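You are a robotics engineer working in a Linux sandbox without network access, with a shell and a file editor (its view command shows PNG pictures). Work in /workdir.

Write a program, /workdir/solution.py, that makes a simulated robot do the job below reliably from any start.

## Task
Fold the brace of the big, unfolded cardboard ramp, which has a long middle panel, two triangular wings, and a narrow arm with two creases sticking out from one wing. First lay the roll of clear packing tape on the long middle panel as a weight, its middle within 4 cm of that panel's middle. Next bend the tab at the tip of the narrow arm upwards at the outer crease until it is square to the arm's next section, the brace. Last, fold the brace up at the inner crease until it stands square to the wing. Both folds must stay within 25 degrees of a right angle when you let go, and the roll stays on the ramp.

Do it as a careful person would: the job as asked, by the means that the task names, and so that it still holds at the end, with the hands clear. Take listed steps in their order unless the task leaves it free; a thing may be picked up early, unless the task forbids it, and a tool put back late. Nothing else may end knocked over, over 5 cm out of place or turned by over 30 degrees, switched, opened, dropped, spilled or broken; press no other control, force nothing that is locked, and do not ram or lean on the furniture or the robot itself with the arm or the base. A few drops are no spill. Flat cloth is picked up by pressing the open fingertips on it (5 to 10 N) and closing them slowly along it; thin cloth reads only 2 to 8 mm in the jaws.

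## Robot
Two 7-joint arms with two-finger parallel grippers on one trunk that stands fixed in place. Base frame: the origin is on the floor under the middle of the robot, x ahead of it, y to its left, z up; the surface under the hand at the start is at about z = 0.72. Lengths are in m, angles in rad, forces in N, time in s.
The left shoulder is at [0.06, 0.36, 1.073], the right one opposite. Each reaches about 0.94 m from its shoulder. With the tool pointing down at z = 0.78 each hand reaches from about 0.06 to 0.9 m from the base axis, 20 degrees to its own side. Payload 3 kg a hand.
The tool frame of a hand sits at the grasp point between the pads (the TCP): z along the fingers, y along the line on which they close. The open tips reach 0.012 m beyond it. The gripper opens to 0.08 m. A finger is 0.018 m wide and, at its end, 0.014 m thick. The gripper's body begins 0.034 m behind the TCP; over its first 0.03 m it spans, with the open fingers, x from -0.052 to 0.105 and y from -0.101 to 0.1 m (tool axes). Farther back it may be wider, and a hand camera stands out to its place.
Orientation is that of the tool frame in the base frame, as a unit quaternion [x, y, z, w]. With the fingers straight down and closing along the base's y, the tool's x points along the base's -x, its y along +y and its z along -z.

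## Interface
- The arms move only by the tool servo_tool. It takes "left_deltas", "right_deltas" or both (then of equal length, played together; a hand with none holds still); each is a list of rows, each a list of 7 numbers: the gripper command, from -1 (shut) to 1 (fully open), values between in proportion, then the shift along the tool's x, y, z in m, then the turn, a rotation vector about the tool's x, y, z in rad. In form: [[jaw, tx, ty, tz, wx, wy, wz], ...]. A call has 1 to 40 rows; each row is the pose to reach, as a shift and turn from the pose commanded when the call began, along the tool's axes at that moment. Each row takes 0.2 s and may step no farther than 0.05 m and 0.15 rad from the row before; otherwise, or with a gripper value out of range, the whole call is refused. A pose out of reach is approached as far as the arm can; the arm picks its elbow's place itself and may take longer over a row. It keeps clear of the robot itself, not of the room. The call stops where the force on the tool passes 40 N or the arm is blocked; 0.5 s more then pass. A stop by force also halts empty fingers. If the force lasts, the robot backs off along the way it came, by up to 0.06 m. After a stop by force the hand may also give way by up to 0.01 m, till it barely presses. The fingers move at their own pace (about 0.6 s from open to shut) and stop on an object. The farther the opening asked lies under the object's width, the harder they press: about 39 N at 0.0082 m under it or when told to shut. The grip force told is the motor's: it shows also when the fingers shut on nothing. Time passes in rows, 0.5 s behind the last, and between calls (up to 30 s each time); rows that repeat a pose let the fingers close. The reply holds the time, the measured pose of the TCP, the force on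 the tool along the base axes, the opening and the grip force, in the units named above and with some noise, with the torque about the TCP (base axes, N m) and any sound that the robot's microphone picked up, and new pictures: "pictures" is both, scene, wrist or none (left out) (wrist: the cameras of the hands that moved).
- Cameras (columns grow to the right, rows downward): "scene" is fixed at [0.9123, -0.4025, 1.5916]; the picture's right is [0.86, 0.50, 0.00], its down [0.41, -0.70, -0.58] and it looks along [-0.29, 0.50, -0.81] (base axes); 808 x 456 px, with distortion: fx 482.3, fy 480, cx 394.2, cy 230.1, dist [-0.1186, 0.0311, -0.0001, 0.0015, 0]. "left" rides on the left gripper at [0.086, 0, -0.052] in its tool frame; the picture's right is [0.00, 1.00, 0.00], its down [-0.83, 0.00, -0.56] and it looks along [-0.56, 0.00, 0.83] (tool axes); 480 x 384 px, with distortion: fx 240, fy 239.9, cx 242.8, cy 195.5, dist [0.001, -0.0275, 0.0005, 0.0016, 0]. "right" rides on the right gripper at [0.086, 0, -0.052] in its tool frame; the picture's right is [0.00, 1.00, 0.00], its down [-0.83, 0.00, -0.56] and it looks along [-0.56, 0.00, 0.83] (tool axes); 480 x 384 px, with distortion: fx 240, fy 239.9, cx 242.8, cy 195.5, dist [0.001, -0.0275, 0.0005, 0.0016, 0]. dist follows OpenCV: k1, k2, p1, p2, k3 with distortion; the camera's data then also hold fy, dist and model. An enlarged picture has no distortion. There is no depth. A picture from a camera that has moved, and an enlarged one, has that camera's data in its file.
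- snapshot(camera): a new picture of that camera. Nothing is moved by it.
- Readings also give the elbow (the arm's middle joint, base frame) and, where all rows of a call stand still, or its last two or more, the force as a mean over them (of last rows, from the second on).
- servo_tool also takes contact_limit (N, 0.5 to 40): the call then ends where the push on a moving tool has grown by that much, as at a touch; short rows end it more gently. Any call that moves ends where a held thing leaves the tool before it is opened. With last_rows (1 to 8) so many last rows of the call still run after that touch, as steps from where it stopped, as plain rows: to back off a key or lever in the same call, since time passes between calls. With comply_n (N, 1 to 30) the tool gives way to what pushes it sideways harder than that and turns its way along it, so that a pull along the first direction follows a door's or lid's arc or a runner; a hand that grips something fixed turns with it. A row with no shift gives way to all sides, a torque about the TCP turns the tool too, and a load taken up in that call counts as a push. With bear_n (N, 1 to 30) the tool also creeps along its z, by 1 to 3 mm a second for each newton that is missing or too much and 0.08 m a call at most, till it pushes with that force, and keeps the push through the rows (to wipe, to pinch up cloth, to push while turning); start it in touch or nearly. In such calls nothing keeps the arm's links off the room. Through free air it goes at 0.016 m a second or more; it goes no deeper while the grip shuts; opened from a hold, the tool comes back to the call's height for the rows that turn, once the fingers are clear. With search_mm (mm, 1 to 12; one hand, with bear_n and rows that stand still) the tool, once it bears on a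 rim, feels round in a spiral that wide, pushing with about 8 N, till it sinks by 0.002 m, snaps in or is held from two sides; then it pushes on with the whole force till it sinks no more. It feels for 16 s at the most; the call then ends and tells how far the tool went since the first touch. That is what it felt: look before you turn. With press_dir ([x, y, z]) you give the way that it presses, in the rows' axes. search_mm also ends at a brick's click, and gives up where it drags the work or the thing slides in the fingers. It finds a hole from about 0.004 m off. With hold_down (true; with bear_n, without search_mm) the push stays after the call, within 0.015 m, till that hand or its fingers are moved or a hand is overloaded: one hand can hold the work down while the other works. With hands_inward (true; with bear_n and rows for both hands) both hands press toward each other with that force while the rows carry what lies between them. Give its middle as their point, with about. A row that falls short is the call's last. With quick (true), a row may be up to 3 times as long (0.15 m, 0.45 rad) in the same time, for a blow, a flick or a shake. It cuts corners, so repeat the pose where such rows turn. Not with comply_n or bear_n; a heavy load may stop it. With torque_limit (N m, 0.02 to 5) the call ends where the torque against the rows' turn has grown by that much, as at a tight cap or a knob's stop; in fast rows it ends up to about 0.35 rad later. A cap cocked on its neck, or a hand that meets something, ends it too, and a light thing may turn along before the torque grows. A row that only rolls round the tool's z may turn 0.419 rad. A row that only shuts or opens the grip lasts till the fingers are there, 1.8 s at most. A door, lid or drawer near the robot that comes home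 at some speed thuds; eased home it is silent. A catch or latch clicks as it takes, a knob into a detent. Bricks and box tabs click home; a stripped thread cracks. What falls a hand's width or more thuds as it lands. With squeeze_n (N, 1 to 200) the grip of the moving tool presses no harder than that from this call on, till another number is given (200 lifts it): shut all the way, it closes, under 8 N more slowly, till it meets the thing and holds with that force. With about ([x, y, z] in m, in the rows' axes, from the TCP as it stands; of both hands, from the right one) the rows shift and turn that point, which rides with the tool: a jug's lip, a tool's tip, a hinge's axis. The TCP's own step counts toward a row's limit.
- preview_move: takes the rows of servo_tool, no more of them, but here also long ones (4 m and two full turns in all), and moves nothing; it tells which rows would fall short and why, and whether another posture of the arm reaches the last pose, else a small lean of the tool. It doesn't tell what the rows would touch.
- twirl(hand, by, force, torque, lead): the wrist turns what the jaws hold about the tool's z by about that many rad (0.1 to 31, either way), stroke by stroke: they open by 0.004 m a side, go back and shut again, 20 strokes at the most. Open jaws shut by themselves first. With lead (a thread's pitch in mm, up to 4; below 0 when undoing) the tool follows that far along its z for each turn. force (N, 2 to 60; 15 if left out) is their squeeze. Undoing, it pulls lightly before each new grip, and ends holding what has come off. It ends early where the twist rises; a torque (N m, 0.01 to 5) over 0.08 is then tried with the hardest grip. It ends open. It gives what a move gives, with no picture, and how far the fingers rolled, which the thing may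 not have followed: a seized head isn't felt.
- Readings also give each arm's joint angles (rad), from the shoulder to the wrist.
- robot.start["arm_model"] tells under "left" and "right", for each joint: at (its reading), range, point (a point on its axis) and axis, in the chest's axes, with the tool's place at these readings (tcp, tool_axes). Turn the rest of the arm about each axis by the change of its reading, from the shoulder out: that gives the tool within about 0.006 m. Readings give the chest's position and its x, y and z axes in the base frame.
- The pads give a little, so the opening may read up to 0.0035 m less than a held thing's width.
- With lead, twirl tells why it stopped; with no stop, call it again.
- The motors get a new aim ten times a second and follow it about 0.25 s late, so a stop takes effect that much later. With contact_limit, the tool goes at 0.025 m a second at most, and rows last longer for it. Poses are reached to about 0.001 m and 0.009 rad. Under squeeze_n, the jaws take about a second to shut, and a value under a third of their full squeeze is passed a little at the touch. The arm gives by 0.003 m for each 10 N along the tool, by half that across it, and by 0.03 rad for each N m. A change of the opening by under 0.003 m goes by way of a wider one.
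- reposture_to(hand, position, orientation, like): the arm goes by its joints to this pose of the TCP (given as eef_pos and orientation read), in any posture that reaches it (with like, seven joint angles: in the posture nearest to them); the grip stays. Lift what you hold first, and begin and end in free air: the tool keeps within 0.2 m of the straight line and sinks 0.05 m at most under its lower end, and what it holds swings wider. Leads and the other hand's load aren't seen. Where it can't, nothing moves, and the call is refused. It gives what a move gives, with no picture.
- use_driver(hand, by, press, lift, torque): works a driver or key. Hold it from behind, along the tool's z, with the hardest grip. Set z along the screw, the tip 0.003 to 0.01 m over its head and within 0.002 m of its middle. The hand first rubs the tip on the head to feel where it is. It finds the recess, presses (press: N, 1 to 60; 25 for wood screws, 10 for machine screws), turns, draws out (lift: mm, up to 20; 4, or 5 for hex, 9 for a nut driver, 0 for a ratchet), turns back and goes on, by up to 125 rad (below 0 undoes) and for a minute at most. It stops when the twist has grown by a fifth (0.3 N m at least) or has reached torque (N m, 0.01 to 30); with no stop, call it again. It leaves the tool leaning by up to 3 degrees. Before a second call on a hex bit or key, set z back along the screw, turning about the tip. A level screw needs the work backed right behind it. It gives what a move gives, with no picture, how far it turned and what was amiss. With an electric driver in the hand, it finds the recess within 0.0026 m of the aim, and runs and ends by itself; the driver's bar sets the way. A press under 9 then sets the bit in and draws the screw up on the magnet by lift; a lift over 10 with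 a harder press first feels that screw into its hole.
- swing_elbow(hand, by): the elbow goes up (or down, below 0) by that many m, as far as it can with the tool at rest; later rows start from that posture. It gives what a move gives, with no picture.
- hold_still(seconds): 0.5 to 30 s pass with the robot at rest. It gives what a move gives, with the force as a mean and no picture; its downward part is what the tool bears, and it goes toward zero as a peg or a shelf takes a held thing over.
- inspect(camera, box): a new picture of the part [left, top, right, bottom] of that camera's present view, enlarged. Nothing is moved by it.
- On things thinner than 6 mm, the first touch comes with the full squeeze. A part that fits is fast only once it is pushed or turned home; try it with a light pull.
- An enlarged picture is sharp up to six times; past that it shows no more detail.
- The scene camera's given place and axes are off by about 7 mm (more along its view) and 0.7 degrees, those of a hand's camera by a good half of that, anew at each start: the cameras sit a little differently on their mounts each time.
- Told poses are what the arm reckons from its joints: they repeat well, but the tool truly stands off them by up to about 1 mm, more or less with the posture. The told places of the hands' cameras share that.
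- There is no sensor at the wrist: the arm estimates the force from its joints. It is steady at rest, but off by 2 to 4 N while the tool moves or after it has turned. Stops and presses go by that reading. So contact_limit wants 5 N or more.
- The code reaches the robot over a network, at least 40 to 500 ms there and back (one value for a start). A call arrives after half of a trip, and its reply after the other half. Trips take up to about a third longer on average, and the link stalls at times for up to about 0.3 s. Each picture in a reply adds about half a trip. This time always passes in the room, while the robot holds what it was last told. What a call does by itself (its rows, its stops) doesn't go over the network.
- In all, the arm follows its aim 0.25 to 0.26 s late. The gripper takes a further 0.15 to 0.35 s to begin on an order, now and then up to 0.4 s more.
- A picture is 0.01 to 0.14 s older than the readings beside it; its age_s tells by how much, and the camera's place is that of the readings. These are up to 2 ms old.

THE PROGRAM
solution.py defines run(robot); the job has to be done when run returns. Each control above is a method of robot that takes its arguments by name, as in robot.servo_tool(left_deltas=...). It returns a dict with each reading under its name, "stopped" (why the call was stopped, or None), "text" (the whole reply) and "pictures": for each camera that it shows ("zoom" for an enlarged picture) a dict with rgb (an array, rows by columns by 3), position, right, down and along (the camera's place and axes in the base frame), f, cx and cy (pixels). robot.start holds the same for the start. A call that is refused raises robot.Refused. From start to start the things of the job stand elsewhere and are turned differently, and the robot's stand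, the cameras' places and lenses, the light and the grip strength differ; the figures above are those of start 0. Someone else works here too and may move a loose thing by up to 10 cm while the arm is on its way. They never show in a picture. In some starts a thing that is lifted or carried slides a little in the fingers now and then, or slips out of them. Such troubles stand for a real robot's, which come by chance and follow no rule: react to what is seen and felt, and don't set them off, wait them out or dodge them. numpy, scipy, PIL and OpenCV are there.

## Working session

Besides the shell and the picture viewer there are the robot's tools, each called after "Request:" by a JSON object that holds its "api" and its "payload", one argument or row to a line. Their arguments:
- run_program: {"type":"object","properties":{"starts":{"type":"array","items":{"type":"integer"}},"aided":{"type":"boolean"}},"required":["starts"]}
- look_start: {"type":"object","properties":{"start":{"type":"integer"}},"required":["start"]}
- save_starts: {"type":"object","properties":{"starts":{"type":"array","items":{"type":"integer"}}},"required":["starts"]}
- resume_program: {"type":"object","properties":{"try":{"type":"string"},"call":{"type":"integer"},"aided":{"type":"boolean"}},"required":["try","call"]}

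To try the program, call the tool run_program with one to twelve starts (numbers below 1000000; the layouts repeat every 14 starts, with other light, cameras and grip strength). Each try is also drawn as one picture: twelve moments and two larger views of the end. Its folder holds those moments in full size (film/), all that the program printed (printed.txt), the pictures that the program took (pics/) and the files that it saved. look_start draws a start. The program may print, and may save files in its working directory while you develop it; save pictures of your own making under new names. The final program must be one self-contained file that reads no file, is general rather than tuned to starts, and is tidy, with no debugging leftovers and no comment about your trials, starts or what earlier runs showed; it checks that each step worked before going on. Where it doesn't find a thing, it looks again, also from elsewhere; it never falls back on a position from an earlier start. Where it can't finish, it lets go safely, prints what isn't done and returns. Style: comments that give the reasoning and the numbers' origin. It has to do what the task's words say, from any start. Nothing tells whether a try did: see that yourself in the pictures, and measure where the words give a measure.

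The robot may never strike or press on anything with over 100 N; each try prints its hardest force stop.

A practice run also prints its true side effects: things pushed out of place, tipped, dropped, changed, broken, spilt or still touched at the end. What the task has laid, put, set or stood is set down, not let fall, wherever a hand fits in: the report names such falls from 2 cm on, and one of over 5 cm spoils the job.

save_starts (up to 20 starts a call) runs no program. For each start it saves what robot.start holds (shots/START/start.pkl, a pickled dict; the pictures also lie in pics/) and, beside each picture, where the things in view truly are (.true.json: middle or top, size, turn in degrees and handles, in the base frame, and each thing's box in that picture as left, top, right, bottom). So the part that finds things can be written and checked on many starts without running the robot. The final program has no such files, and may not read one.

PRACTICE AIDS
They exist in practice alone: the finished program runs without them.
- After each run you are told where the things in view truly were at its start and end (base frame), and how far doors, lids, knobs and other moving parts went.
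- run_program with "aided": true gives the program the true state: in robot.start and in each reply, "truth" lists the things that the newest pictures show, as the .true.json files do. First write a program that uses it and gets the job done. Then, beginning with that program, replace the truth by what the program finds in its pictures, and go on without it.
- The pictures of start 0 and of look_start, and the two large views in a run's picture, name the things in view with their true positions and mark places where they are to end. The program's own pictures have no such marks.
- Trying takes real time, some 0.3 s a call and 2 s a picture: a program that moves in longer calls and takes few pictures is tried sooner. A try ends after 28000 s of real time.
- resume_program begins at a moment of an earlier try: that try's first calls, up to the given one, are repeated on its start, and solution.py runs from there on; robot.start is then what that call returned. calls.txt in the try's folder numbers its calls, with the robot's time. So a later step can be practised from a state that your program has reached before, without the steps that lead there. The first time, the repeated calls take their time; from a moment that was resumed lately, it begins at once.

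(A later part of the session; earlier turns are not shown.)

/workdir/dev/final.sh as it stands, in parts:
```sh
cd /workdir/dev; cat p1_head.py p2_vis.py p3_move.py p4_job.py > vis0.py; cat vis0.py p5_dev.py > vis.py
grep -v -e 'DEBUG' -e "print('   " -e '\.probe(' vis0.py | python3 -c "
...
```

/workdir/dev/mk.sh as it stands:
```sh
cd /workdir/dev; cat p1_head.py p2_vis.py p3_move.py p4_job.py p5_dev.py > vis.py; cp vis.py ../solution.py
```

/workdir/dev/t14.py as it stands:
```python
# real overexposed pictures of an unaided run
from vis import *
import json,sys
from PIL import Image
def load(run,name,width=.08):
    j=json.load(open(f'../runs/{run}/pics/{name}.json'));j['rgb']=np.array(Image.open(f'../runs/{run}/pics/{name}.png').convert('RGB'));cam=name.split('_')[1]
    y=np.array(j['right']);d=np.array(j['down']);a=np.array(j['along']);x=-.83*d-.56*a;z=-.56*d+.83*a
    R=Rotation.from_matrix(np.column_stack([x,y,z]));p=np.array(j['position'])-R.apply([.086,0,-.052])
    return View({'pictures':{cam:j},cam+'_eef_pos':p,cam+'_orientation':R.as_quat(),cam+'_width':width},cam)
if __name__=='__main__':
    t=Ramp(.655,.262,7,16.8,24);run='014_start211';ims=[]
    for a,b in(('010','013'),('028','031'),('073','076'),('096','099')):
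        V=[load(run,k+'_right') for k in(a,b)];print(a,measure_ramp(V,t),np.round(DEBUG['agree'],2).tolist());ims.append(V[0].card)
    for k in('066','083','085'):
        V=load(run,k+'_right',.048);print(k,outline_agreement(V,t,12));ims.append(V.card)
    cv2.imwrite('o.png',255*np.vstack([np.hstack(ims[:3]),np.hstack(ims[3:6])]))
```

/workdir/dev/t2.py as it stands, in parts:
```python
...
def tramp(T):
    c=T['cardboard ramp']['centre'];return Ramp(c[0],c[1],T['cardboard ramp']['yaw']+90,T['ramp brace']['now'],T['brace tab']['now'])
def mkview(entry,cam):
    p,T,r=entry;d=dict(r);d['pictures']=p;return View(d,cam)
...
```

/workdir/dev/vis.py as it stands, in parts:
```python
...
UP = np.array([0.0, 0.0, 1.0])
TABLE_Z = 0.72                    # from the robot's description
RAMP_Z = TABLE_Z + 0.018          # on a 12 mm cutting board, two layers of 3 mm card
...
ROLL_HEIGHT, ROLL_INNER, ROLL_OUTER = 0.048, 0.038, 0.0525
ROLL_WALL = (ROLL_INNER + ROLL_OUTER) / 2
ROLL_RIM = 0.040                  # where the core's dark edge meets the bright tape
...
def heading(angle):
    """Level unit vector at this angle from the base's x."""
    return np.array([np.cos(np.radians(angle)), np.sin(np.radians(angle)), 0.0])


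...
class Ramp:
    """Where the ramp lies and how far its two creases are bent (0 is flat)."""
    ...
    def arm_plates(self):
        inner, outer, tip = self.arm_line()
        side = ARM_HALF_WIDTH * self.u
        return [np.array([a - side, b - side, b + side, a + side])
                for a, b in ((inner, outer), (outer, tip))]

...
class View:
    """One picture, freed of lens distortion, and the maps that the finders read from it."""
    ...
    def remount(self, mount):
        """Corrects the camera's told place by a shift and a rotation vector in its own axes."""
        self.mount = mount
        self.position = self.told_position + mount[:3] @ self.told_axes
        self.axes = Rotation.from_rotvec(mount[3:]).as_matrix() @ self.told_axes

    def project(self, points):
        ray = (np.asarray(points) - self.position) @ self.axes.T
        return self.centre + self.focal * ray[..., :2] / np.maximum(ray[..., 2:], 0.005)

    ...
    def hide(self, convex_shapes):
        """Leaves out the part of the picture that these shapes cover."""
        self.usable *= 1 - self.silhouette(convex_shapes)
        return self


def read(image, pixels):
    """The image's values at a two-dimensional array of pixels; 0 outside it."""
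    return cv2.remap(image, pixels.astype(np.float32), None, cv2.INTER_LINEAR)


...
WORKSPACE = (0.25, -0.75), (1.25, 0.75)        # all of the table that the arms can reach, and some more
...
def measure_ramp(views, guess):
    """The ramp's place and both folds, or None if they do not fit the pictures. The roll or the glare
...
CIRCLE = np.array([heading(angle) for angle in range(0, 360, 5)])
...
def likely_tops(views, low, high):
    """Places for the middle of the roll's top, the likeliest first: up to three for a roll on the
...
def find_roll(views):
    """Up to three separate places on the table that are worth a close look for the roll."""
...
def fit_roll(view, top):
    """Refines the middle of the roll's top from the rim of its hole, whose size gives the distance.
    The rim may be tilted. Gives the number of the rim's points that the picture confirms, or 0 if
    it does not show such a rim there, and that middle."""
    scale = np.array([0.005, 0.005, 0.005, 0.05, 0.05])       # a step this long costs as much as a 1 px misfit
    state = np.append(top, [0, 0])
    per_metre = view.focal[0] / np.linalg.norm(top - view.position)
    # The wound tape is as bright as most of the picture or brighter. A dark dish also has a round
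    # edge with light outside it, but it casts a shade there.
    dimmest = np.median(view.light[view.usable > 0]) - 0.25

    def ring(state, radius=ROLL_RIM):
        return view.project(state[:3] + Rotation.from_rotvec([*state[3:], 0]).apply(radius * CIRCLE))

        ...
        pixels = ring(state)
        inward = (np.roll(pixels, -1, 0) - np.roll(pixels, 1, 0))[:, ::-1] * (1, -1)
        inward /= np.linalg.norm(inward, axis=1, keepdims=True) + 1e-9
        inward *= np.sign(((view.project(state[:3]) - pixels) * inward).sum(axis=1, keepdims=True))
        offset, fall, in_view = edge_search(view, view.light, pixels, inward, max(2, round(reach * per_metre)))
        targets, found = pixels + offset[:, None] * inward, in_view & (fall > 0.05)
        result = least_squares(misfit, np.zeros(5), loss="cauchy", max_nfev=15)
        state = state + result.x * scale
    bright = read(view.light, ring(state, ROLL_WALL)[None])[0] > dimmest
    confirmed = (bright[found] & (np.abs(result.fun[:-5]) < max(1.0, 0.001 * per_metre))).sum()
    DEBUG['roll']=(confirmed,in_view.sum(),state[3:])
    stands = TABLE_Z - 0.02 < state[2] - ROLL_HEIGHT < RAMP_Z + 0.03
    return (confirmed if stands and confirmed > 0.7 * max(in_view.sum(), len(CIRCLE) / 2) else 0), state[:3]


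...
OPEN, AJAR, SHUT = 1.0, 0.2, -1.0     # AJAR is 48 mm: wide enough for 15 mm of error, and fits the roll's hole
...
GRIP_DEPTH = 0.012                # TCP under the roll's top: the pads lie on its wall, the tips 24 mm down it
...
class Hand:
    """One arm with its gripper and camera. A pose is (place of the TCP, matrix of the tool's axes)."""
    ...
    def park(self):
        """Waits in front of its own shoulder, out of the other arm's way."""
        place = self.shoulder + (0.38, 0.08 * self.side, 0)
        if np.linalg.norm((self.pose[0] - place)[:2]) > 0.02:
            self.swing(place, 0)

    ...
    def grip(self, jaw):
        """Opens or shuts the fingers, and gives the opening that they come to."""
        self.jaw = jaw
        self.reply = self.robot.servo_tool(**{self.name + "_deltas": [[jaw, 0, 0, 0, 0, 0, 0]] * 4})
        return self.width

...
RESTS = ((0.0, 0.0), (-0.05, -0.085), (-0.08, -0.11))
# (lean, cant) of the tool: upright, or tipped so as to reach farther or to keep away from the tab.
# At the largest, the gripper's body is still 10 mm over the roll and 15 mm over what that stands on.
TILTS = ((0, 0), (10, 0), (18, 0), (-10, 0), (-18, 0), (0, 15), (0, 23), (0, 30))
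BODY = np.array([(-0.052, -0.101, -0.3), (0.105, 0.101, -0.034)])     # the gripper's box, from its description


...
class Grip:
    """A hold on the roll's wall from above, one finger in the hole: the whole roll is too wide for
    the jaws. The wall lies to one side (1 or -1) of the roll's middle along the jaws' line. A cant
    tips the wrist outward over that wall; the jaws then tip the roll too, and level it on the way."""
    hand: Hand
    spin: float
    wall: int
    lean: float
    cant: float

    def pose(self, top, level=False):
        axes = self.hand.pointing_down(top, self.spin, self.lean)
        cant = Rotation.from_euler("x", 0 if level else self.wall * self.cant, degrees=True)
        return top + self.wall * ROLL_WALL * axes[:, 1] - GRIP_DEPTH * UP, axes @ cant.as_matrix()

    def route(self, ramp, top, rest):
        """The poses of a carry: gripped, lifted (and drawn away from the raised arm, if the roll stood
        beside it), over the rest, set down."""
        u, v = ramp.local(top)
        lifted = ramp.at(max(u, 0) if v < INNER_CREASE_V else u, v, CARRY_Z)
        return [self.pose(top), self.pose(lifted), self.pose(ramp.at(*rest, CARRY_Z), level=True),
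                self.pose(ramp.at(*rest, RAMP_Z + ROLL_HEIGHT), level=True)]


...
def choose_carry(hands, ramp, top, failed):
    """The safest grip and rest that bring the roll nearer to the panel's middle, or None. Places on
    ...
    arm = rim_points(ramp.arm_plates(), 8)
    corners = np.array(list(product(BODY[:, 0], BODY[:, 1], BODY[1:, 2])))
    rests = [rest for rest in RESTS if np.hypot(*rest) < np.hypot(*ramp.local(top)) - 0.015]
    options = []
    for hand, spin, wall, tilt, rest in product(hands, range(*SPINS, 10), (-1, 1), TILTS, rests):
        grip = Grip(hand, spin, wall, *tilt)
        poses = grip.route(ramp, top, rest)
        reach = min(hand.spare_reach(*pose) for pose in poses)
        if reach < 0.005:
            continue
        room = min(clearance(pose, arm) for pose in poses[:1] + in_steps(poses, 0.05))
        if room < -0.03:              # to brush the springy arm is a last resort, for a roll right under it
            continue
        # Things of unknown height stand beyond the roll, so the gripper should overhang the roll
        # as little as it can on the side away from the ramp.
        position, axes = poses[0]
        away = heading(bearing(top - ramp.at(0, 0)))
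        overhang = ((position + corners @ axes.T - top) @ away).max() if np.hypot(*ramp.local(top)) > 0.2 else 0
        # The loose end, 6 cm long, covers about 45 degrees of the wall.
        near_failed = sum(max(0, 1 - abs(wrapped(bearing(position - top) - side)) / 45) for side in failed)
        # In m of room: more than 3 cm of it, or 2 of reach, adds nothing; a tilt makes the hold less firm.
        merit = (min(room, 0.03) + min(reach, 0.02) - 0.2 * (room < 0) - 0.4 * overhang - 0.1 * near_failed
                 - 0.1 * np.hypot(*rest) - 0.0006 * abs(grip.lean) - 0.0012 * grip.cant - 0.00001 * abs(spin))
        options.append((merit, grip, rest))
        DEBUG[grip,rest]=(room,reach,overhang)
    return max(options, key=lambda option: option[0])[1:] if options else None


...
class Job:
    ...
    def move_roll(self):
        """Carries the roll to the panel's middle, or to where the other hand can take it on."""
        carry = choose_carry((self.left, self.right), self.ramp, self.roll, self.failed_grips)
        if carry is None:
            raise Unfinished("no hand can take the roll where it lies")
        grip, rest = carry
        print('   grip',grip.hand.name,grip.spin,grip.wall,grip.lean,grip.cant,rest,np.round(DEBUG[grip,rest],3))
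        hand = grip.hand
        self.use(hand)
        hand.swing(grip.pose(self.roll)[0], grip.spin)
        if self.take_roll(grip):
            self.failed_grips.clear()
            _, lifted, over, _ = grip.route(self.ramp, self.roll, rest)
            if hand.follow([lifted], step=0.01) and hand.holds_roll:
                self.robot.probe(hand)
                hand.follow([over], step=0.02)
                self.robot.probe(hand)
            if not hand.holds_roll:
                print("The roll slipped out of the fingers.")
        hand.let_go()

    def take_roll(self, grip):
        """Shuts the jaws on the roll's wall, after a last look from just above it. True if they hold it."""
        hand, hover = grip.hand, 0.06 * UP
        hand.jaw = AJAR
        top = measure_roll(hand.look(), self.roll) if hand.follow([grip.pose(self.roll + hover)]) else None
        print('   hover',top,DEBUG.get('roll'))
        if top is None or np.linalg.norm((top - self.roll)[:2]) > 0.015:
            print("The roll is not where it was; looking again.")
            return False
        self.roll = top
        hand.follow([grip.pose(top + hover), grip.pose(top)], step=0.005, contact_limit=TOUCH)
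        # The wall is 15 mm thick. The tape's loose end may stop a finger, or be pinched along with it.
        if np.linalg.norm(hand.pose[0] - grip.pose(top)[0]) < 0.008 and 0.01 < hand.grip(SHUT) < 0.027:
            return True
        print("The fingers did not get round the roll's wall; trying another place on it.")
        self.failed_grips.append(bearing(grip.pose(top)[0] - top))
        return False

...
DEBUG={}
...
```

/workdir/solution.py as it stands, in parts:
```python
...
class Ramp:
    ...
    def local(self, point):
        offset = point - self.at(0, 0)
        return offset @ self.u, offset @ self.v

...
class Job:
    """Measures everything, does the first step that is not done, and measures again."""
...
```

```bash
cd /workdir/dev; cat > t19.py <<'E'
# replay the far roll looks (the hand picture after each scene picture) of an unaided run
from t14 import *
import glob,os
ims=[]
for run,t in (('015_start219',Ramp(.655,.212,7,16.8,24)),('015_start220',Ramp(.655,.162,7,16.8,24))):
  names=[os.path.basename(f)[:-5] for f in sorted(glob.glob(f'../runs/{run}/pics/*.json'))][3:]
  print(' '.join(names))
  for i,n in enumerate(names):
    if 'scene' in n and int(n[:3])>40:
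        V=[load(run,k) for k in names[i-2:i]];r=measure_ramp(V,t);m=V[0].mount
        j=json.load(open(f'../runs/{run}/pics/{n}.json'));j['rgb']=np.array(Image.open(f'../runs/{run}/pics/{n}.png').convert('RGB'))
        P=find_roll(V+[View({'pictures':{'scene':j}},'scene')])
        W=load(run,names[i+1]);W.remount(m);W.hide(r.arm_plates());g=P[0]
        T=likely_tops([W],g[:2]-.1725,g[:2]+.1725);F=[fit_roll(W,p) for p in T]
        print(run,names[i+1],'place',g.round(3),[(int(c),f.round(3).tolist()) for c,f in F if c])
        im=cv2.imread(f'../runs/{run}/pics/{names[i+1]}.png')
        for k,(c,f) in enumerate(F):
            if c: cv2.polylines(im,[W.project(f+ROLL_RIM*CIRCLE).round().astype(np.int32)],True,(0,0,255) if c==max(x[0] for x in F) else (0,255,0),1)
        cv2.putText(im,run[-3:]+' '+names[i+1],(5,18),0,.6,(0,255,255),2);ims.append(im)
ims=ims[-9:];ims+=[ims[0]*0]*(9-len(ims))
cv2.imwrite('o.png',np.vstack([np.hstack(ims[i:i+3]) for i in(0,3,6)]))
E
python3 t19.py
```

```text
003_left 006_left 010_right 013_right 014_scene 017_right 021_right 035_right 038_right 039_scene 042_right 047_left 055_left 058_left 059_scene 062_left 065_left 072_left 074_left 075_scene 077_left 081_left 093_left 096_left 097_scene 099_left 104_right 106_right 117_right 119_right 120_scene 122_right 127_left 133_left 135_left 136_scene 138_left 141_left 143_left 154_left 156_left 157_scene 159_left
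015_start219 062_left place [0.618 0.122 0.786] [(62, [0.614, 0.12, 0.788]), (63, [0.628, 0.111, 0.755])]
015_start219 077_left place [0.616 0.124 0.768] [(65, [0.614, 0.121, 0.79]), (59, [0.628, 0.11, 0.755])]
015_start219 099_left place [0.656 0.214 0.786] [(61, [0.653, 0.213, 0.79]), (63, [0.667, 0.206, 0.758])]
015_start219 122_right place [0.668 0.22  0.786] [(61, [0.659, 0.214, 0.78]), (61, [0.659, 0.215, 0.779]), (66, [0.546, 0.338, 0.79])]
015_start219 138_left place [0.656 0.212 0.786] [(63, [0.654, 0.212, 0.79]), (62, [0.669, 0.205, 0.757])]
015_start219 159_left place [0.656 0.214 0.786] [(67, [0.654, 0.213, 0.789]), (60, [0.667, 0.205, 0.757])]
003_left 006_left 010_right 013_right 014_scene 017_right 021_right 035_right 038_right 039_scene 042_right 046_right 048_right 060_right 063_right 064_scene 066_right 072_left 078_left 081_left 082_scene 084_left 088_left 090_left 102_left 104_left 105_scene 107_left 111_left 116_left 119_left 120_scene 122_left
015_start220 066_right place [0.666 0.15  0.786] [(53, [0.673, 0.178, 0.753])]
015_start220 084_left place [0.658 0.16  0.786] [(67, [0.663, 0.16, 0.764]), (58, [0.725, 0.175, 0.783]), (56, [0.721, 0.175, 0.789])]
015_start220 107_left place [0.654 0.16  0.786] [(56, [0.728, 0.174, 0.775]), (55, [0.722, 0.176, 0.783])]
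015_start220 122_left place [0.654 0.16  0.786] [(65, [0.66, 0.159, 0.763]), (59, [0.66, 0.16, 0.773]), (56, [0.722, 0.175, 0.783]), (56, [0.721, 0.175, 0.785])]
```

View /workdir/dev/o.png

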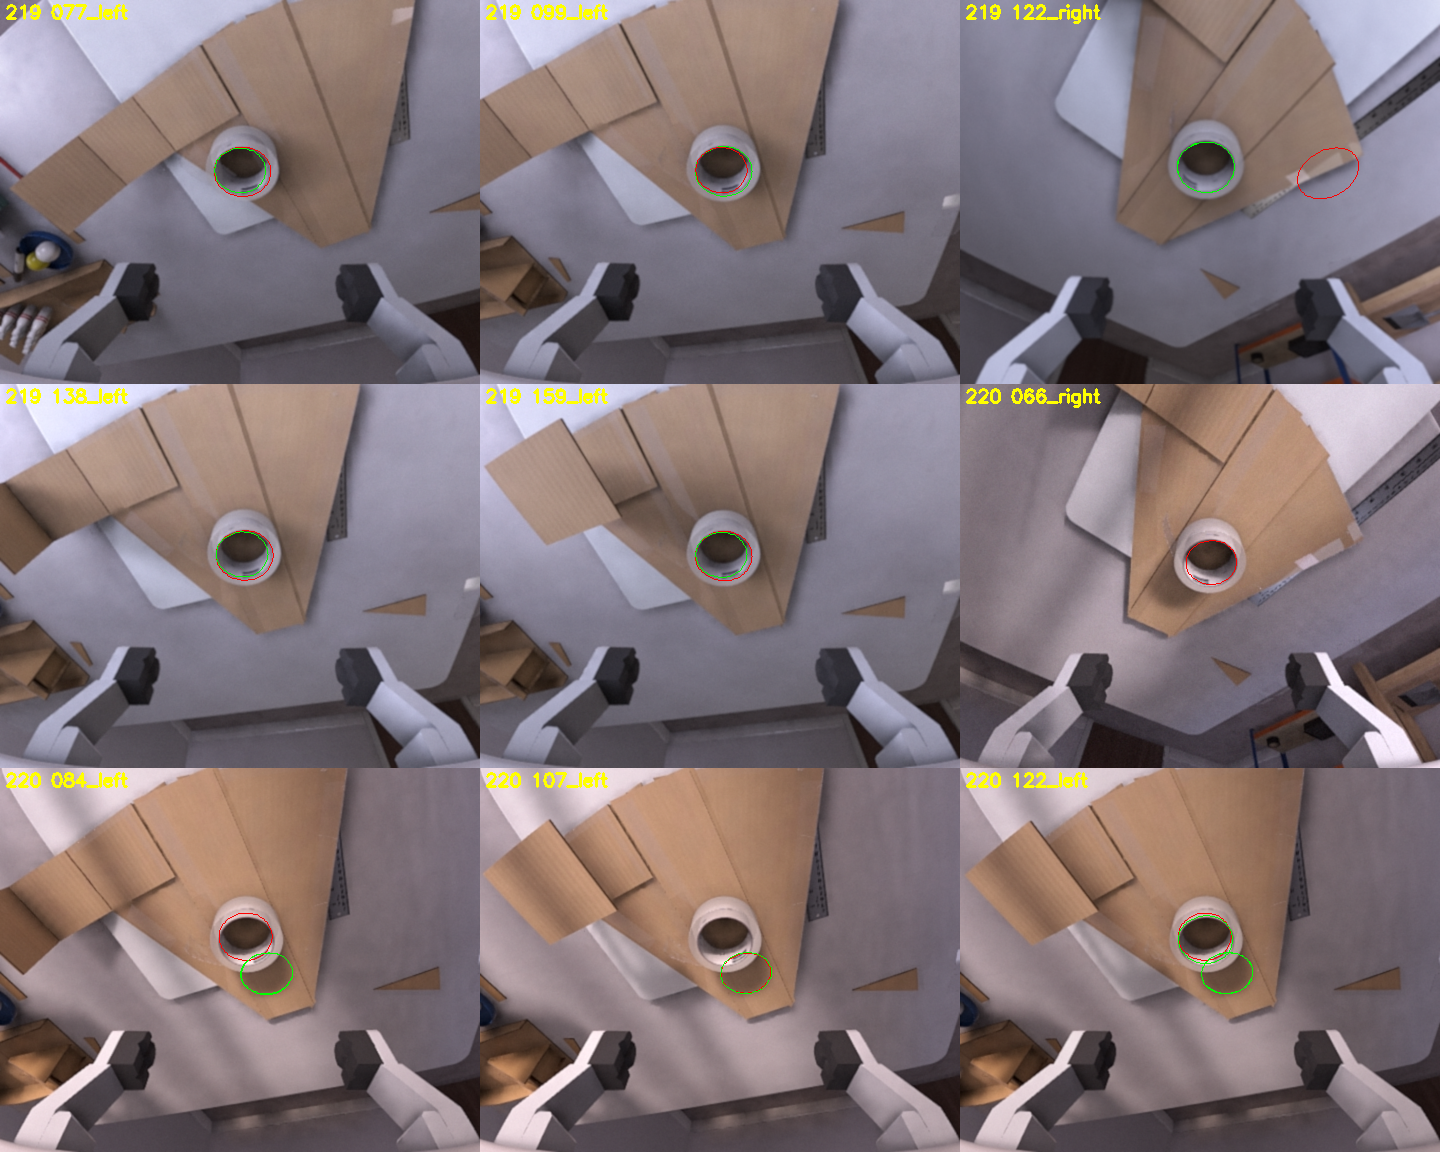

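```bash
cd /workdir/dev; cat > t20.py <<'E'
from t14 import *
ims=[]
for run,n,t,top in (('015_start219','122_right',None,[0.546,0.338,0.79]),('015_start219','122_right',None,[0.659,0.214,0.78]),('015_start220','107_left',None,[0.657,0.162,0.786]),('015_start220','066_right',None,[0.657,0.162,0.786])):
    V=load(run,n);top=np.array(top);c=V.project(top).round().astype(int)
    print(fit_roll(V,top),DEBUG['roll'])
    a=V.light[c[1]-55:c[1]+55,c[0]-55:c[0]+55];a=np.clip((a-np.median(a))*200+128,0,255).astype(np.uint8)
    ims.append(cv2.resize(a,None,fx=3,fy=3,interpolation=cv2.INTER_NEAREST))
    print([ (round(s,2),p.round(3).tolist()) for s,p in (likely_tops([V],top[:2]-.17,top[:2]+.17),DEBUG['places'])[1]])
cv2.imwrite('o.png',np.hstack(ims))
E
python3 t20.py
```

```text
(0, array([0.5461, 0.3318, 0.783 ])) (20, 72, array([-0.077 ,  0.0279]))
[(1.12, [0.658, 0.214, 0.786]), (0.82, [0.662, 0.216, 0.768]), (0.18, [0.618, 0.18, 0.786]), (0.15, [0.54, 0.286, 0.786]), (0.15, [0.498, 0.204, 0.768]), (0.13, [0.448, 0.32, 0.768])]
(61, array([0.6608, 0.216 , 0.781 ])) (61, 72, array([0.0652, 0.0495]))
[(1.1, [0.659, 0.214, 0.786]), (0.89, [0.665, 0.222, 0.768]), (0.21, [0.545, 0.374, 0.786]), (0.18, [0.543, 0.36, 0.768]), (0.17, [0.617, 0.074, 0.768]), (0.16, [0.693, 0.28, 0.786])]
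(51, array([0.6588, 0.1605, 0.7764])) (51, 72, array([-0.084 ,  0.0666]))
[(0.71, [0.655, 0.162, 0.786]), (0.65, [0.659, 0.162, 0.768]), (0.58, [0.729, 0.176, 0.768]), (0.52, [0.719, 0.176, 0.786]), (0.47, [0.707, 0.062, 0.786]), (0.39, [0.717, 0.056, 0.768])]
(51, array([0.6769, 0.1751, 0.7542])) (51, 72, array([0.2113, 0.0847]))
[(0.87, [0.667, 0.162, 0.786]), (0.75, [0.673, 0.17, 0.768]), (0.45, [0.749, 0.144, 0.768]), (0.44, [0.739, 0.138, 0.786]), (0.26, [0.625, 0.018, 0.768]), (0.23, [0.621, 0.018, 0.786])]
```

View /workdir/dev/o.png

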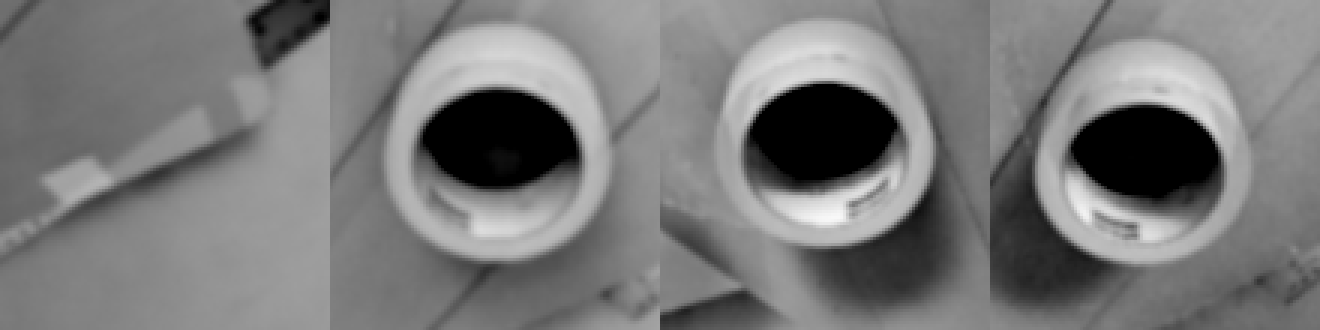

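```bash
cd /workdir/dev; cat > t21.py <<'E'
from t14 import *
import vis
run='015_start219';t=Ramp(.655,.212,7,16.8,24)
V=[load(run,k) for k in ('117_right','119_right')];r=measure_ramp(V,t);m=V[0].mount;print(r,m)
W=load(run,'122_right');W.remount(m);W.hide(r.arm_plates());g=np.array([.668,.22,.786])
T=likely_tops([W],g[:2]-.1725,g[:2]+.1725);print(DEBUG['places'])
es=vis.edge_search
def spy(view,image,pixels,normals,span):
    o=es(view,image,pixels,normals,span);print('   ',span,pixels.mean(0).round(),np.ptp(pixels,axis=0).round(),(o[1]>.05).sum(),np.median(o[1]).round(3));return o
vis.edge_search=spy
for p in T[2:]: print(p,fit_roll(W,p),DEBUG['roll'])
E
python3 t21.py | tail -26
```

```text
Ramp(x=0.6573063872790036, y=0.20962812424604194, yaw=6.5937299773337035, brace=17.223931996745883, tab=89.3557756222974) [ 0.002  -0.004  -0.0012  0.0048  0.0057  0.005 ]
[(1.068868637084961, array([0.6555, 0.2115, 0.786 ])), (0.8822249174118042, array([0.6635, 0.2195, 0.768 ])), (0.2066219300031662, array([0.5435, 0.3835, 0.768 ])), (0.16739162802696228, array([0.6975, 0.2875, 0.768 ])), (0.1619872897863388, array([0.6895, 0.2775, 0.786 ])), (0.15562964975833893, array([0.6495, 0.1195, 0.786 ]))]
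    3 [378. 184.] [55. 45.] 21 0.007
    3 [372. 175.] [55. 29.] 66 0.11
    2 [370. 175.] [56. 27.] 68 0.125
    2 [369. 174.] [57. 26.] 69 0.147
    2 [369. 174.] [58. 26.] 71 0.156
[0.5435 0.3835 0.768 ] (66, array([0.5458, 0.3378, 0.7907])) (66, 72, array([-0.7369,  0.236 ]))
    4 [261. 207.] [49. 39.] 53 0.091
    3 [262. 206.] [49. 37.] 49 0.089
    2 [262. 206.] [49. 37.] 45 0.083
    2 [262. 206.] [50. 37.] 46 0.084
    2 [262. 206.] [50. 37.] 46 0.082
[0.6975 0.2875 0.768 ] (0, array([0.6899, 0.2801, 0.7791])) (27, 72, array([-0.1901, -0.01  ]))
    4 [261. 207.] [52. 41.] 52 0.087
    3 [261. 207.] [51. 38.] 49 0.089
    3 [262. 206.] [51. 38.] 48 0.091
    2 [262. 206.] [52. 38.] 47 0.084
    2 [262. 206.] [52. 38.] 47 0.085
[0.6895 0.2775 0.786 ] (0, array([0.682 , 0.2703, 0.7966])) (27, 72, array([-0.2637, -0.0341]))
    5 [195. 117.] [66. 66.] 37 0.081
    4 [197. 114.] [61. 63.] 31 0.025
    3 [197. 113.] [61. 63.] 28 0.022
    2 [198. 112.] [61. 63.] 25 0.017
    2 [198. 111.] [61. 63.] 25 0.018
[0.6495 0.1195 0.786 ] (0, array([0.6507, 0.1195, 0.7542])) (16, 72, array([-0.0164, -0.3074]))
```

```bash
cd /workdir/dev; python3 - <<'E'
s=open('p2_vis.py').read()
s=s.replace('''    The rim may be tilted. Gives the number of the rim's points that the picture confirms, or 0 if
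    it does not show such a rim there, and that middle."""''','''    The rim may be tilted. None if the picture does not show such a rim there."""''')
a=s.index("    bright = read(view.light, ring(state")
s=s[:a]+'''    band = ring(state, ROLL_WALL)[None]
    taped = (read(view.light, band)[0] > dimmest) & (read(view.card, band)[0] < 0.5)
    confirmed = (taped[found] & (np.abs(result.fun[:-5]) < max(1.0, 0.001 * per_metre))).sum()
    DEBUG['roll']=(confirmed,in_view.sum(),state[3:])
    DEBUG['state']=state
    # With one side on the ramp and one on the table the roll leans by 10 degrees; the fit may add as much.
    stands = TABLE_Z - 0.02 < state[2] - ROLL_HEIGHT < RAMP_Z + 0.03 and np.hypot(*state[3:]) < np.radians(20)
    return state[:3] if stands and confirmed > 0.7 * max(in_view.sum(), len(CIRCLE) / 2) else None


def measure_roll(view, guess):
    """The middle of the roll's top from a close picture, sought within 12 cm of the guess, since
    someone may have moved it by 10. None if it is not there."""
    for place in likely_tops([view], guess[:2] - 0.12 - ROLL_OUTER, guess[:2] + 0.12 + ROLL_OUTER):
        top = fit_roll(view, place)
        if top is not None:
            return top
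    return None
'''
open('p2_vis.py','w').write(s)
E
cat p1_head.py p2_vis.py p3_move.py p4_job.py p5_dev.py > vis.py
cat > t22.py <<'E'
# features of all roll candidates: logged pictures with truth, and the roll looks of unaided runs (truth = best vote)
from t14 import *
from t2 import tramp,mkview
import glob,os,re,pickle
from multiprocessing import Pool
def cands(V,lo,hi,t,tag):
    out=[];likely_tops([V],lo,hi);P=[x for x in DEBUG['places'] if x[0]>.1]
    if t is None and P: t=P[0][1]
    for k,(s,p) in enumerate(P):
        if np.linalg.norm(p-V.position)>.5: continue
        fit_roll(V,p);st=DEBUG['state'];c,n,_=DEBUG['roll']
        out.append(dict(tag=tag,k=k,s=s,p=p,f=st[:3],tilt=np.degrees(np.hypot(*st[3:])),share=c/max(n,36),t=t,cam=V.position))
    return out
def job(run):
    out=[]
    if os.path.exists(run+'/log.pkl'):
        L=pickle.load(open(run+'/log.pkl','rb'));kinds={};last=None
        for l in open(run+'/trace.txt'):
            m=re.search(r'pic(\d+) TRUTH',l)
            if m:last=int(m[1])
            elif l.startswith(('   roll','   hover')): kinds[last]=l.split()[0]
        for i,e in enumerate(L):
            for cam in e[0]:
                if cam=='scene' or e[2][cam+'_width']<.04 or 'packing tape roll' not in e[1] or 'ramp brace' not in e[1]: continue
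                V=mkview(e,cam);t=np.array(e[1]['packing tape roll']['centre'])+[0,0,.024];kind=kinds.get(i,'other')
                if kind!='hover': V.hide(tramp(e[1]).arm_plates())
                out+=cands(V,*(WORKSPACE if kind=='other' else (t[:2]-.17,t[:2]+.17)),t,(run[8:],i,kind))
    else:
        names=[os.path.basename(f)[:-5] for f in sorted(glob.glob(f'{run}/pics/*.json'))][3:]
        for i,n in enumerate(names[:-1]):
            if 'scene' in n:
                V=load(run[8:],names[i+1]);x=V.position+V.axes[2]*.36
                out+=cands(V,x[:2]-.2,x[:2]+.2,None,(run[8:],names[i+1],'unaided'))
    return out
if __name__=='__main__':
    R=sum(Pool(2).map(job,sorted(glob.glob('../runs/01[013456]_*'))),[]);pickle.dump(R,open('t22.pkl','wb'))
E
cat > t23.py <<'E'
import pickle,numpy as np,collections
R=pickle.load(open('t22.pkl','rb'));xy=lambda a,b:np.linalg.norm((a-b)[:2])
for share in(.7,.65,.6,.55,.5):
    ok=lambda r:r['share']>share and r['tilt']<20 and .70<r['f'][2]-.048<.768
    G=collections.defaultdict(list)
    for r in R:G[r['tag']].append(r)
    print('share',share,'false passes',[(r['tag'][:2],round(r['s'],2),round(r['share'],2)) for r in R if ok(r) and xy(r['f'],r['t'])>.04][:8])
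    for kind in('roll','hover','unaided'):
        F=[next((r for r in g if ok(r)),None) for t,g in G.items() if t[2]==kind];n=sum(f is None for f in F);F=[f for f in F if f]
        q=lambda k:(np.percentile([xy(f[k],f['t']) for f in F],[50,90,100])*1e3).round(1)
        print('  ',kind,len(F),'none',n,'fit',q('f'),'vote',q('p'),'min s %.2f'%min(f['s'] for f in F),'tilt max %.0f'%max(f['tilt'] for f in F))
E
export OMP_NUM_THREADS=1; python3 t22.py; python3 t23.py
```

```text
share 0.7 false passes [(('010_start6', 17), 0.17, np.float64(0.72)), (('015_start220', '017_right'), 0.43, np.float64(0.82)), (('015_start220', '017_right'), 0.37, np.float64(0.81))]
   roll 77 none 0 fit [4.9 8.8 9.8] vote [ 4.  10.  11.7] min s 0.94 tilt max 7
   hover 38 none 0 fit [ 3.8  6.9 10. ] vote [ 4.  10.1 14.6] min s 0.33 tilt max 7
   unaided 132 none 1 fit [ 2.9  6.7 15.3] vote [0. 0. 0.] min s 0.67 tilt max 16
share 0.65 false passes [(('010_start6', 17), 0.17, np.float64(0.72)), (('015_start220', '017_right'), 0.43, np.float64(0.82)), (('015_start220', '017_right'), 0.37, np.float64(0.81))]
   roll 77 none 0 fit [4.9 8.8 9.8] vote [ 4.  10.  11.7] min s 0.94 tilt max 7
   hover 38 none 0 fit [ 3.8  6.9 10. ] vote [ 4.  10.1 14.6] min s 0.33 tilt max 7
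   unaided 133 none 0 fit [ 2.9  6.6 15.3] vote [0. 0. 0.] min s 0.67 tilt max 16
share 0.6 false passes [(('010_start6', 14), 0.54, np.float64(0.6)), (('010_start6', 17), 0.17, np.float64(0.72)), (('010_start7', 9), 0.48, np.float64(0.62)), (('011_start11', 30), 0.47, np.float64(0.61)), (('015_start220', '017_right'), 0.43, np.float64(0.82)), (('015_start220', '017_right'), 0.37, np.float64(0.81))]
   roll 77 none 0 fit [4.9 8.8 9.8] vote [ 4.  10.  11.7] min s 0.94 tilt max 7
   hover 38 none 0 fit [ 3.8  7.6 10. ] vote [ 4.  10.4 14.6] min s 0.38 tilt max 7
   unaided 133 none 0 fit [ 2.9  6.6 15.3] vote [0. 0. 0.] min s 0.67 tilt max 16
share 0.55 false passes [(('010_start12', 4), 0.46, np.float64(0.57)), (('010_start6', 4), 0.55, np.float64(0.6)), (('010_start6', 4), 0.52, np.float64(0.6)), (('010_start6', 9), 0.56, np.float64(0.58)), (('010_start6', 9), 0.53, np.float64(0.58)), (('010_start6', 14), 0.58, np.float64(0.59)), (('010_start6', 14), 0.54, np.float64(0.6)), (('010_start6', 17), 0.17, np.float64(0.72))]
   roll 77 none 0 fit [4.9 8.8 9.8] vote [ 4.  10.  11.7] min s 0.94 tilt max 7
   hover 38 none 0 fit [ 3.8  7.6 10. ] vote [ 4.  10.4 14.6] min s 0.38 tilt max 7
   unaided 133 none 0 fit [ 2.9  6.6 15.3] vote [0. 0. 0.] min s 0.67 tilt max 16
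share 0.5 false passes [(('010_start12', 4), 0.5, np.float64(0.54)), (('010_start12', 4), 0.46, np.float64(0.57)), (('010_start12', 12), 0.51, np.float64(0.54)), (('010_start12', 30), 0.53, np.float64(0.51)), (('010_start12', 30), 0.49, np.float64(0.53)), (('010_start5', 4), 0.37, np.float64(0.54)), (('010_start5', 25), 0.36, np.float64(0.52)), (('010_start6', 1), 0.3, np.float64(0.53))]
   roll 77 none 0 fit [4.9 8.8 9.8] vote [ 4.  10.  11.7] min s 0.94 tilt max 7
   hover 38 none 0 fit [ 3.8  7.6 10. ] vote [ 4.  10.4 14.6] min s 0.38 tilt max 7
   unaided 133 none 0 fit [ 2.9  6.6 15.3] vote [0. 0. 0.] min s 0.67 tilt max 16
```

```bash
cd /workdir/dev; python3 - <<'E'
s=open('p2_vis.py').read()
s=s.replace("confirmed > 0.7 * max(in_view","confirmed > 0.65 * max(in_view")
open('p2_vis.py','w').write(s)
s=open('p3_move.py').read()
s=s.replace('''# (lean, cant) of the tool: upright, or tipped so as to reach farther or to keep away from the tab.
# At the largest, the gripper's body is still 10 mm over the roll and 15 mm over what that stands on.
TILTS = ((0, 0), (10, 0), (18, 0), (-10, 0), (-18, 0), (0, 15), (0, 23), (0, 30))
''','''# (lean, cant) of the tool: upright, or tipped so as to reach farther or to keep away from the tab.
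# At the largest, the gripper's body is still 10 mm over the roll and 15 mm over what that stands on.
# The last one reaches farthest: with a draw of 26 mm the open jaws' far finger just gets into the hole.
TILTS = ((0, 0), (10, 0), (18, 0), (-10, 0), (-18, 0), (0, 15), (0, 23), (0, 30), (0, 23, 0.026))
''')
s=s.replace('''    tips the wrist outward over that wall; the jaws then tip the roll too, and level it on the way."""''','''    tips the wrist outward over that wall; the jaws then tip the roll too, and level it on the way.
    With a draw, the hand stays that far short of the wall and pulls the roll in as the jaws shut."""''')
s=s.replace('''    cant: float

''','''    cant: float
    draw: float = 0.0

''')
s=s.replace('''        return top + self.wall * ROLL_WALL * axes[:, 1] - GRIP_DEPTH * UP, axes @ cant.as_matrix()''','''        offset = self.wall * (ROLL_WALL + (0 if level else self.draw)) * axes[:, 1]
        return top + offset - GRIP_DEPTH * UP, axes @ cant.as_matrix()''')
s=s.replace("if reach < 0.005:","if reach < 0:")
s=s.replace(''' - 0.0012 * grip.cant - 0.00001 * abs(spin))''',''' - 0.0012 * grip.cant - grip.draw
                 - 0.00001 * abs(spin))''')
open('p3_move.py','w').write(s)
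s=open('p4_job.py').read()
s=s.replace('''        hand.jaw = AJAR
        top = measure_roll(''','''        hand.jaw = OPEN if grip.draw else AJAR
        top = measure_roll(''')
s=s.replace("[:2]) > 0.015:\n            print(\"The roll is not","[:2]) > 0.02:\n            print(\"The roll is not")
s=s.replace("grip.lean,grip.cant,rest","grip.lean,grip.cant,grip.draw,rest")
open('p4_job.py','w').write(s)
E
cat p1_head.py p2_vis.py p3_move.py p4_job.py p5_dev.py > vis.py; sed -n 195,230p p3_move.py; cat > t24.py <<'E'
from vis import *
import pickle,types
st=pickle.load(open('../shots/8/start.pkl','rb'));rb=types.SimpleNamespace(start=st);H=[Hand(rb,'left'),Hand(rb,'right')]
r=Ramp(.755,.162,7,17,24);print(H[1].shoulder)
for b in(12.3,5,17):
  for d in(.85,.87,.88,.89,.90,.91,.917,.925,.93,.935,.94):
    top=np.append((H[1].shoulder+d*heading(b))[:2],.768);c=choose_carry(H,r,top,[])
    print(b,d,top.round(3),c and (c[0].hand.name,c[0].spin,c[0].wall,c[0].lean,c[0].cant,c[0].draw,c[1],np.round(DEBUG[c],3)))
E
python3 t24.py
```

```text
    corners = np.array(list(product(BODY[:, 0], BODY[:, 1], BODY[1:, 2])))
    rests = [rest for rest in RESTS if np.hypot(*rest) < np.hypot(*ramp.local(top)) - 0.015]
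    options = []
    for hand, spin, wall, tilt, rest in product(hands, range(*SPINS, 10), (-1, 1), TILTS, rests):
        grip = Grip(hand, spin, wall, *tilt)
        poses = grip.route(ramp, top, rest)
        reach = min(hand.spare_reach(*pose) for pose in poses)
        if reach < 0:
            continue
        room = min(clearance(pose, arm) for pose in poses[:1] + in_steps(poses, 0.05))
        if room < -0.03:              # to brush the springy arm is a last resort, for a roll right under it
            continue
        # Things of unknown height stand beyond the roll, so the gripper should overhang the roll
        # as little as it can on the side away from the ramp.
        position, axes = poses[0]
        away = heading(bearing(top - ramp.at(0, 0)))
        overhang = ((position + corners @ axes.T - top) @ away).max() if np.hypot(*ramp.local(top)) > 0.2 else 0
        # The loose end, 6 cm long, covers about 45 degrees of the wall.
        near_failed = sum(max(0, 1 - abs(wrapped(bearing(position - top) - side)) / 45) for side in failed)
        # In m of room: more than 3 cm of it, or 2 of reach, adds nothing; a tilt makes the hold less firm.
        merit = (min(room, 0.03) + min(reach, 0.02) - 0.2 * (room < 0) - 0.4 * overhang - 0.1 * near_failed
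                 - 0.1 * np.hypot(*rest) - 0.0006 * abs(grip.lean) - 0.0012 * grip.cant - grip.draw
                 - 0.00001 * abs(spin))
        options.append((merit, grip, rest))
        DEBUG[grip,rest]=(room,reach,overhang)
    return max(options, key=lambda option: option[0])[1:] if options else None


def pinch_pose(ramp, swivel, out=0.0):
    """The jaws across the tab, 17 mm in from its tip (or that much farther out), camera towards the
    robot. The grip is 10 mm off the middle, away from the roll, and swivels in the tab's plane."""
    slope = ramp.brace + ramp.tab
    along, across = ramp.outward(slope), ramp.outward(slope + 90)
    z = -along * np.cos(np.radians(swivel)) + ramp.u * np.sin(np.radians(swivel))
    return ramp.arm_line()[2] + (out - 0.017) * along - 0.01 * ramp.u, np.column_stack([np.cross(across, z), across, z])
[ 0.06   -0.3601  1.0729]
12.3 0.85 [ 0.891 -0.179  0.768] ('right', 190, -1, 18, 0, 0.0, (-0.05, -0.085), array([0.058, 0.008, 0.056]))
12.3 0.87 [ 0.91  -0.175  0.768] ('right', -80, -1, 0, 15, 0.0, (-0.05, -0.085), array([0.021, 0.017, 0.054]))
12.3 0.88 [ 0.92  -0.173  0.768] ('right', -80, -1, 0, 15, 0.0, (-0.05, -0.085), array([0.025, 0.007, 0.055]))
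12.3 0.89 [ 0.93  -0.171  0.768] ('right', -80, -1, 0, 23, 0.0, (-0.05, -0.085), array([0.025, 0.016, 0.055]))
12.3 0.9 [ 0.939 -0.168  0.768] ('right', -80, -1, 0, 30, 0.0, (-0.05, -0.085), array([0.025, 0.018, 0.055]))
12.3 0.91 [ 0.949 -0.166  0.768] ('right', -80, -1, 0, 30, 0.0, (-0.05, -0.085), array([0.028, 0.009, 0.055]))
12.3 0.917 [ 0.956 -0.165  0.768] ('right', -80, -1, 0, 30, 0.0, (-0.05, -0.085), array([0.029, 0.002, 0.055]))
12.3 0.925 [ 0.964 -0.163  0.768] ('right', -100, -1, 0, 23, 0.026, (-0.05, -0.085), array([0.027, 0.007, 0.049]))
12.3 0.93 [ 0.969 -0.162  0.768] ('right', -100, -1, 0, 23, 0.026, (-0.05, -0.085), array([0.029, 0.002, 0.049]))
12.3 0.935 [ 0.974 -0.161  0.768] None
12.3 0.94 [ 0.978 -0.16   0.768] None
5 0.85 [ 0.907 -0.286  0.768] ('right', 190, -1, 18, 0, 0.0, (-0.05, -0.085), array([0.057, 0.008, 0.061]))
5 0.87 [ 0.927 -0.284  0.768] ('right', -80, -1, 0, 15, 0.0, (-0.05, -0.085), array([0.007, 0.017, 0.056]))
5 0.88 [ 0.937 -0.283  0.768] ('right', -110, -1, 0, 23, 0.0, (-0.05, -0.085), array([0.01 , 0.02 , 0.062]))
5 0.89 [ 0.947 -0.283  0.768] ('right', -80, -1, 0, 23, 0.0, (-0.05, -0.085), array([0.01 , 0.016, 0.056]))
5 0.9 [ 0.957 -0.282  0.768] ('right', -90, -1, 0, 30, 0.0, (-0.05, -0.085), array([0.01 , 0.02 , 0.057]))
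5 0.91 [ 0.967 -0.281  0.768] ('right', -90, -1, 0, 30, 0.0, (-0.05, -0.085), array([0.012, 0.01 , 0.058]))
5 0.917 [ 0.974 -0.28   0.768] ('right', -80, -1, 0, 30, 0.0, (-0.05, -0.085), array([0.015, 0.002, 0.056]))
5 0.925 [ 0.982 -0.279  0.768] ('right', -90, -1, 0, 23, 0.026, (-0.05, -0.085), array([0.011, 0.009, 0.051]))
5 0.93 [ 0.986 -0.279  0.768] ('right', -90, -1, 0, 23, 0.026, (-0.05, -0.085), array([0.012, 0.004, 0.051]))
5 0.935 [ 0.991 -0.279  0.768] None
5 0.94 [ 0.996 -0.278  0.768] None
17 0.85 [ 0.873 -0.112  0.768] ('right', 190, -1, 18, 0, 0.0, (-0.05, -0.085), array([0.058, 0.008, 0.059]))
17 0.87 [ 0.892 -0.106  0.768] ('right', -80, -1, 0, 15, 0.0, (-0.05, -0.085), array([0.029, 0.017, 0.052]))
17 0.88 [ 0.902 -0.103  0.768] ('right', -80, -1, 0, 23, 0.0, (-0.05, -0.085), array([0.028, 0.026, 0.053]))
17 0.89 [ 0.911 -0.1    0.768] ('right', -80, -1, 0, 23, 0.0, (-0.05, -0.085), array([0.032, 0.016, 0.054]))
17 0.9 [ 0.921 -0.097  0.768] ('right', -90, -1, 0, 30, 0.0, (-0.05, -0.085), array([0.032, 0.02 , 0.057]))
17 0.91 [ 0.93  -0.094  0.768] ('right', -90, -1, 0, 30, 0.0, (-0.05, -0.085), array([0.033, 0.01 , 0.057]))
17 0.917 [ 0.937 -0.092  0.768] ('right', -90, -1, 0, 30, 0.0, (-0.05, -0.085), array([0.032, 0.004, 0.057]))
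17 0.925 [ 0.945 -0.09   0.768] ('right', -90, -1, 0, 23, 0.026, (-0.05, -0.085), array([0.033, 0.009, 0.052]))
17 0.93 [ 0.949 -0.088  0.768] ('right', -90, -1, 0, 23, 0.026, (-0.05, -0.085), array([0.033, 0.004, 0.052]))
17 0.935 [ 0.954 -0.087  0.768] None
17 0.94 [ 0.959 -0.085  0.768] None
```

```bash
cd /workdir/dev; python3 - <<'E'
s=open('p3_move.py').read()
a=s.index("        # In m of room");b=s.index("        options.append((merit")
s=s[:a]+'''        # In m of room: more than 3 cm of it, or 2 of reach, adds nothing, and the arm model may be 5 mm
        # off. A tilt makes the hold less firm.
        merit = (min(room, 0.03) - 0.2 * (room < 0) + min(reach, 0.02) - 0.05 * (reach < 0.005)
                 - 0.4 * overhang - 0.1 * near_failed - 0.1 * np.hypot(*rest)
                 - 0.0006 * abs(grip.lean) - 0.0012 * grip.cant - grip.draw - 0.00001 * abs(spin))
'''+s[b:]
open('p3_move.py','w').write(s)
E
sh mk.sh; python3 t24.py | sed -n 2,12p
cat >> ../solution.py <<'E'
# experiment: the first carry of the right hand uses the drawing grip
_cc=choose_carry
def choose_carry(hands,ramp,top,failed):
    global TILTS
    keep=TILTS
    if np.hypot(*ramp.local(top))>.25: TILTS=TILTS[-1:]
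    try: return _cc(hands,ramp,top,failed)
    finally: TILTS=keep
_ns=Job.next_step
def ns(s):
    if np.hypot(*s.ramp.local(s.roll))<.15: return False
    return _ns(s)
Job.next_step=ns
E
```

```text
12.3 0.85 [ 0.891 -0.179  0.768] ('right', 190, -1, 18, 0, 0.0, (-0.05, -0.085), array([0.058, 0.008, 0.056]))
12.3 0.87 [ 0.91  -0.175  0.768] ('right', -80, -1, 0, 15, 0.0, (-0.05, -0.085), array([0.021, 0.017, 0.054]))
12.3 0.88 [ 0.92  -0.173  0.768] ('right', -80, -1, 0, 15, 0.0, (-0.05, -0.085), array([0.025, 0.007, 0.055]))
12.3 0.89 [ 0.93  -0.171  0.768] ('right', -80, -1, 0, 23, 0.0, (-0.05, -0.085), array([0.025, 0.016, 0.055]))
12.3 0.9 [ 0.939 -0.168  0.768] ('right', -80, -1, 0, 30, 0.0, (-0.05, -0.085), array([0.025, 0.018, 0.055]))
12.3 0.91 [ 0.949 -0.166  0.768] ('right', -80, -1, 0, 30, 0.0, (-0.05, -0.085), array([0.028, 0.009, 0.055]))
12.3 0.917 [ 0.956 -0.165  0.768] ('right', -80, -1, 0, 23, 0.026, (-0.05, -0.085), array([0.024, 0.014, 0.053]))
12.3 0.925 [ 0.964 -0.163  0.768] ('right', -100, -1, 0, 23, 0.026, (-0.05, -0.085), array([0.027, 0.007, 0.049]))
12.3 0.93 [ 0.969 -0.162  0.768] ('right', -100, -1, 0, 23, 0.026, (-0.05, -0.085), array([0.029, 0.002, 0.049]))
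12.3 0.935 [ 0.974 -0.161  0.768] None
12.3 0.94 [ 0.978 -0.16   0.768] None
```

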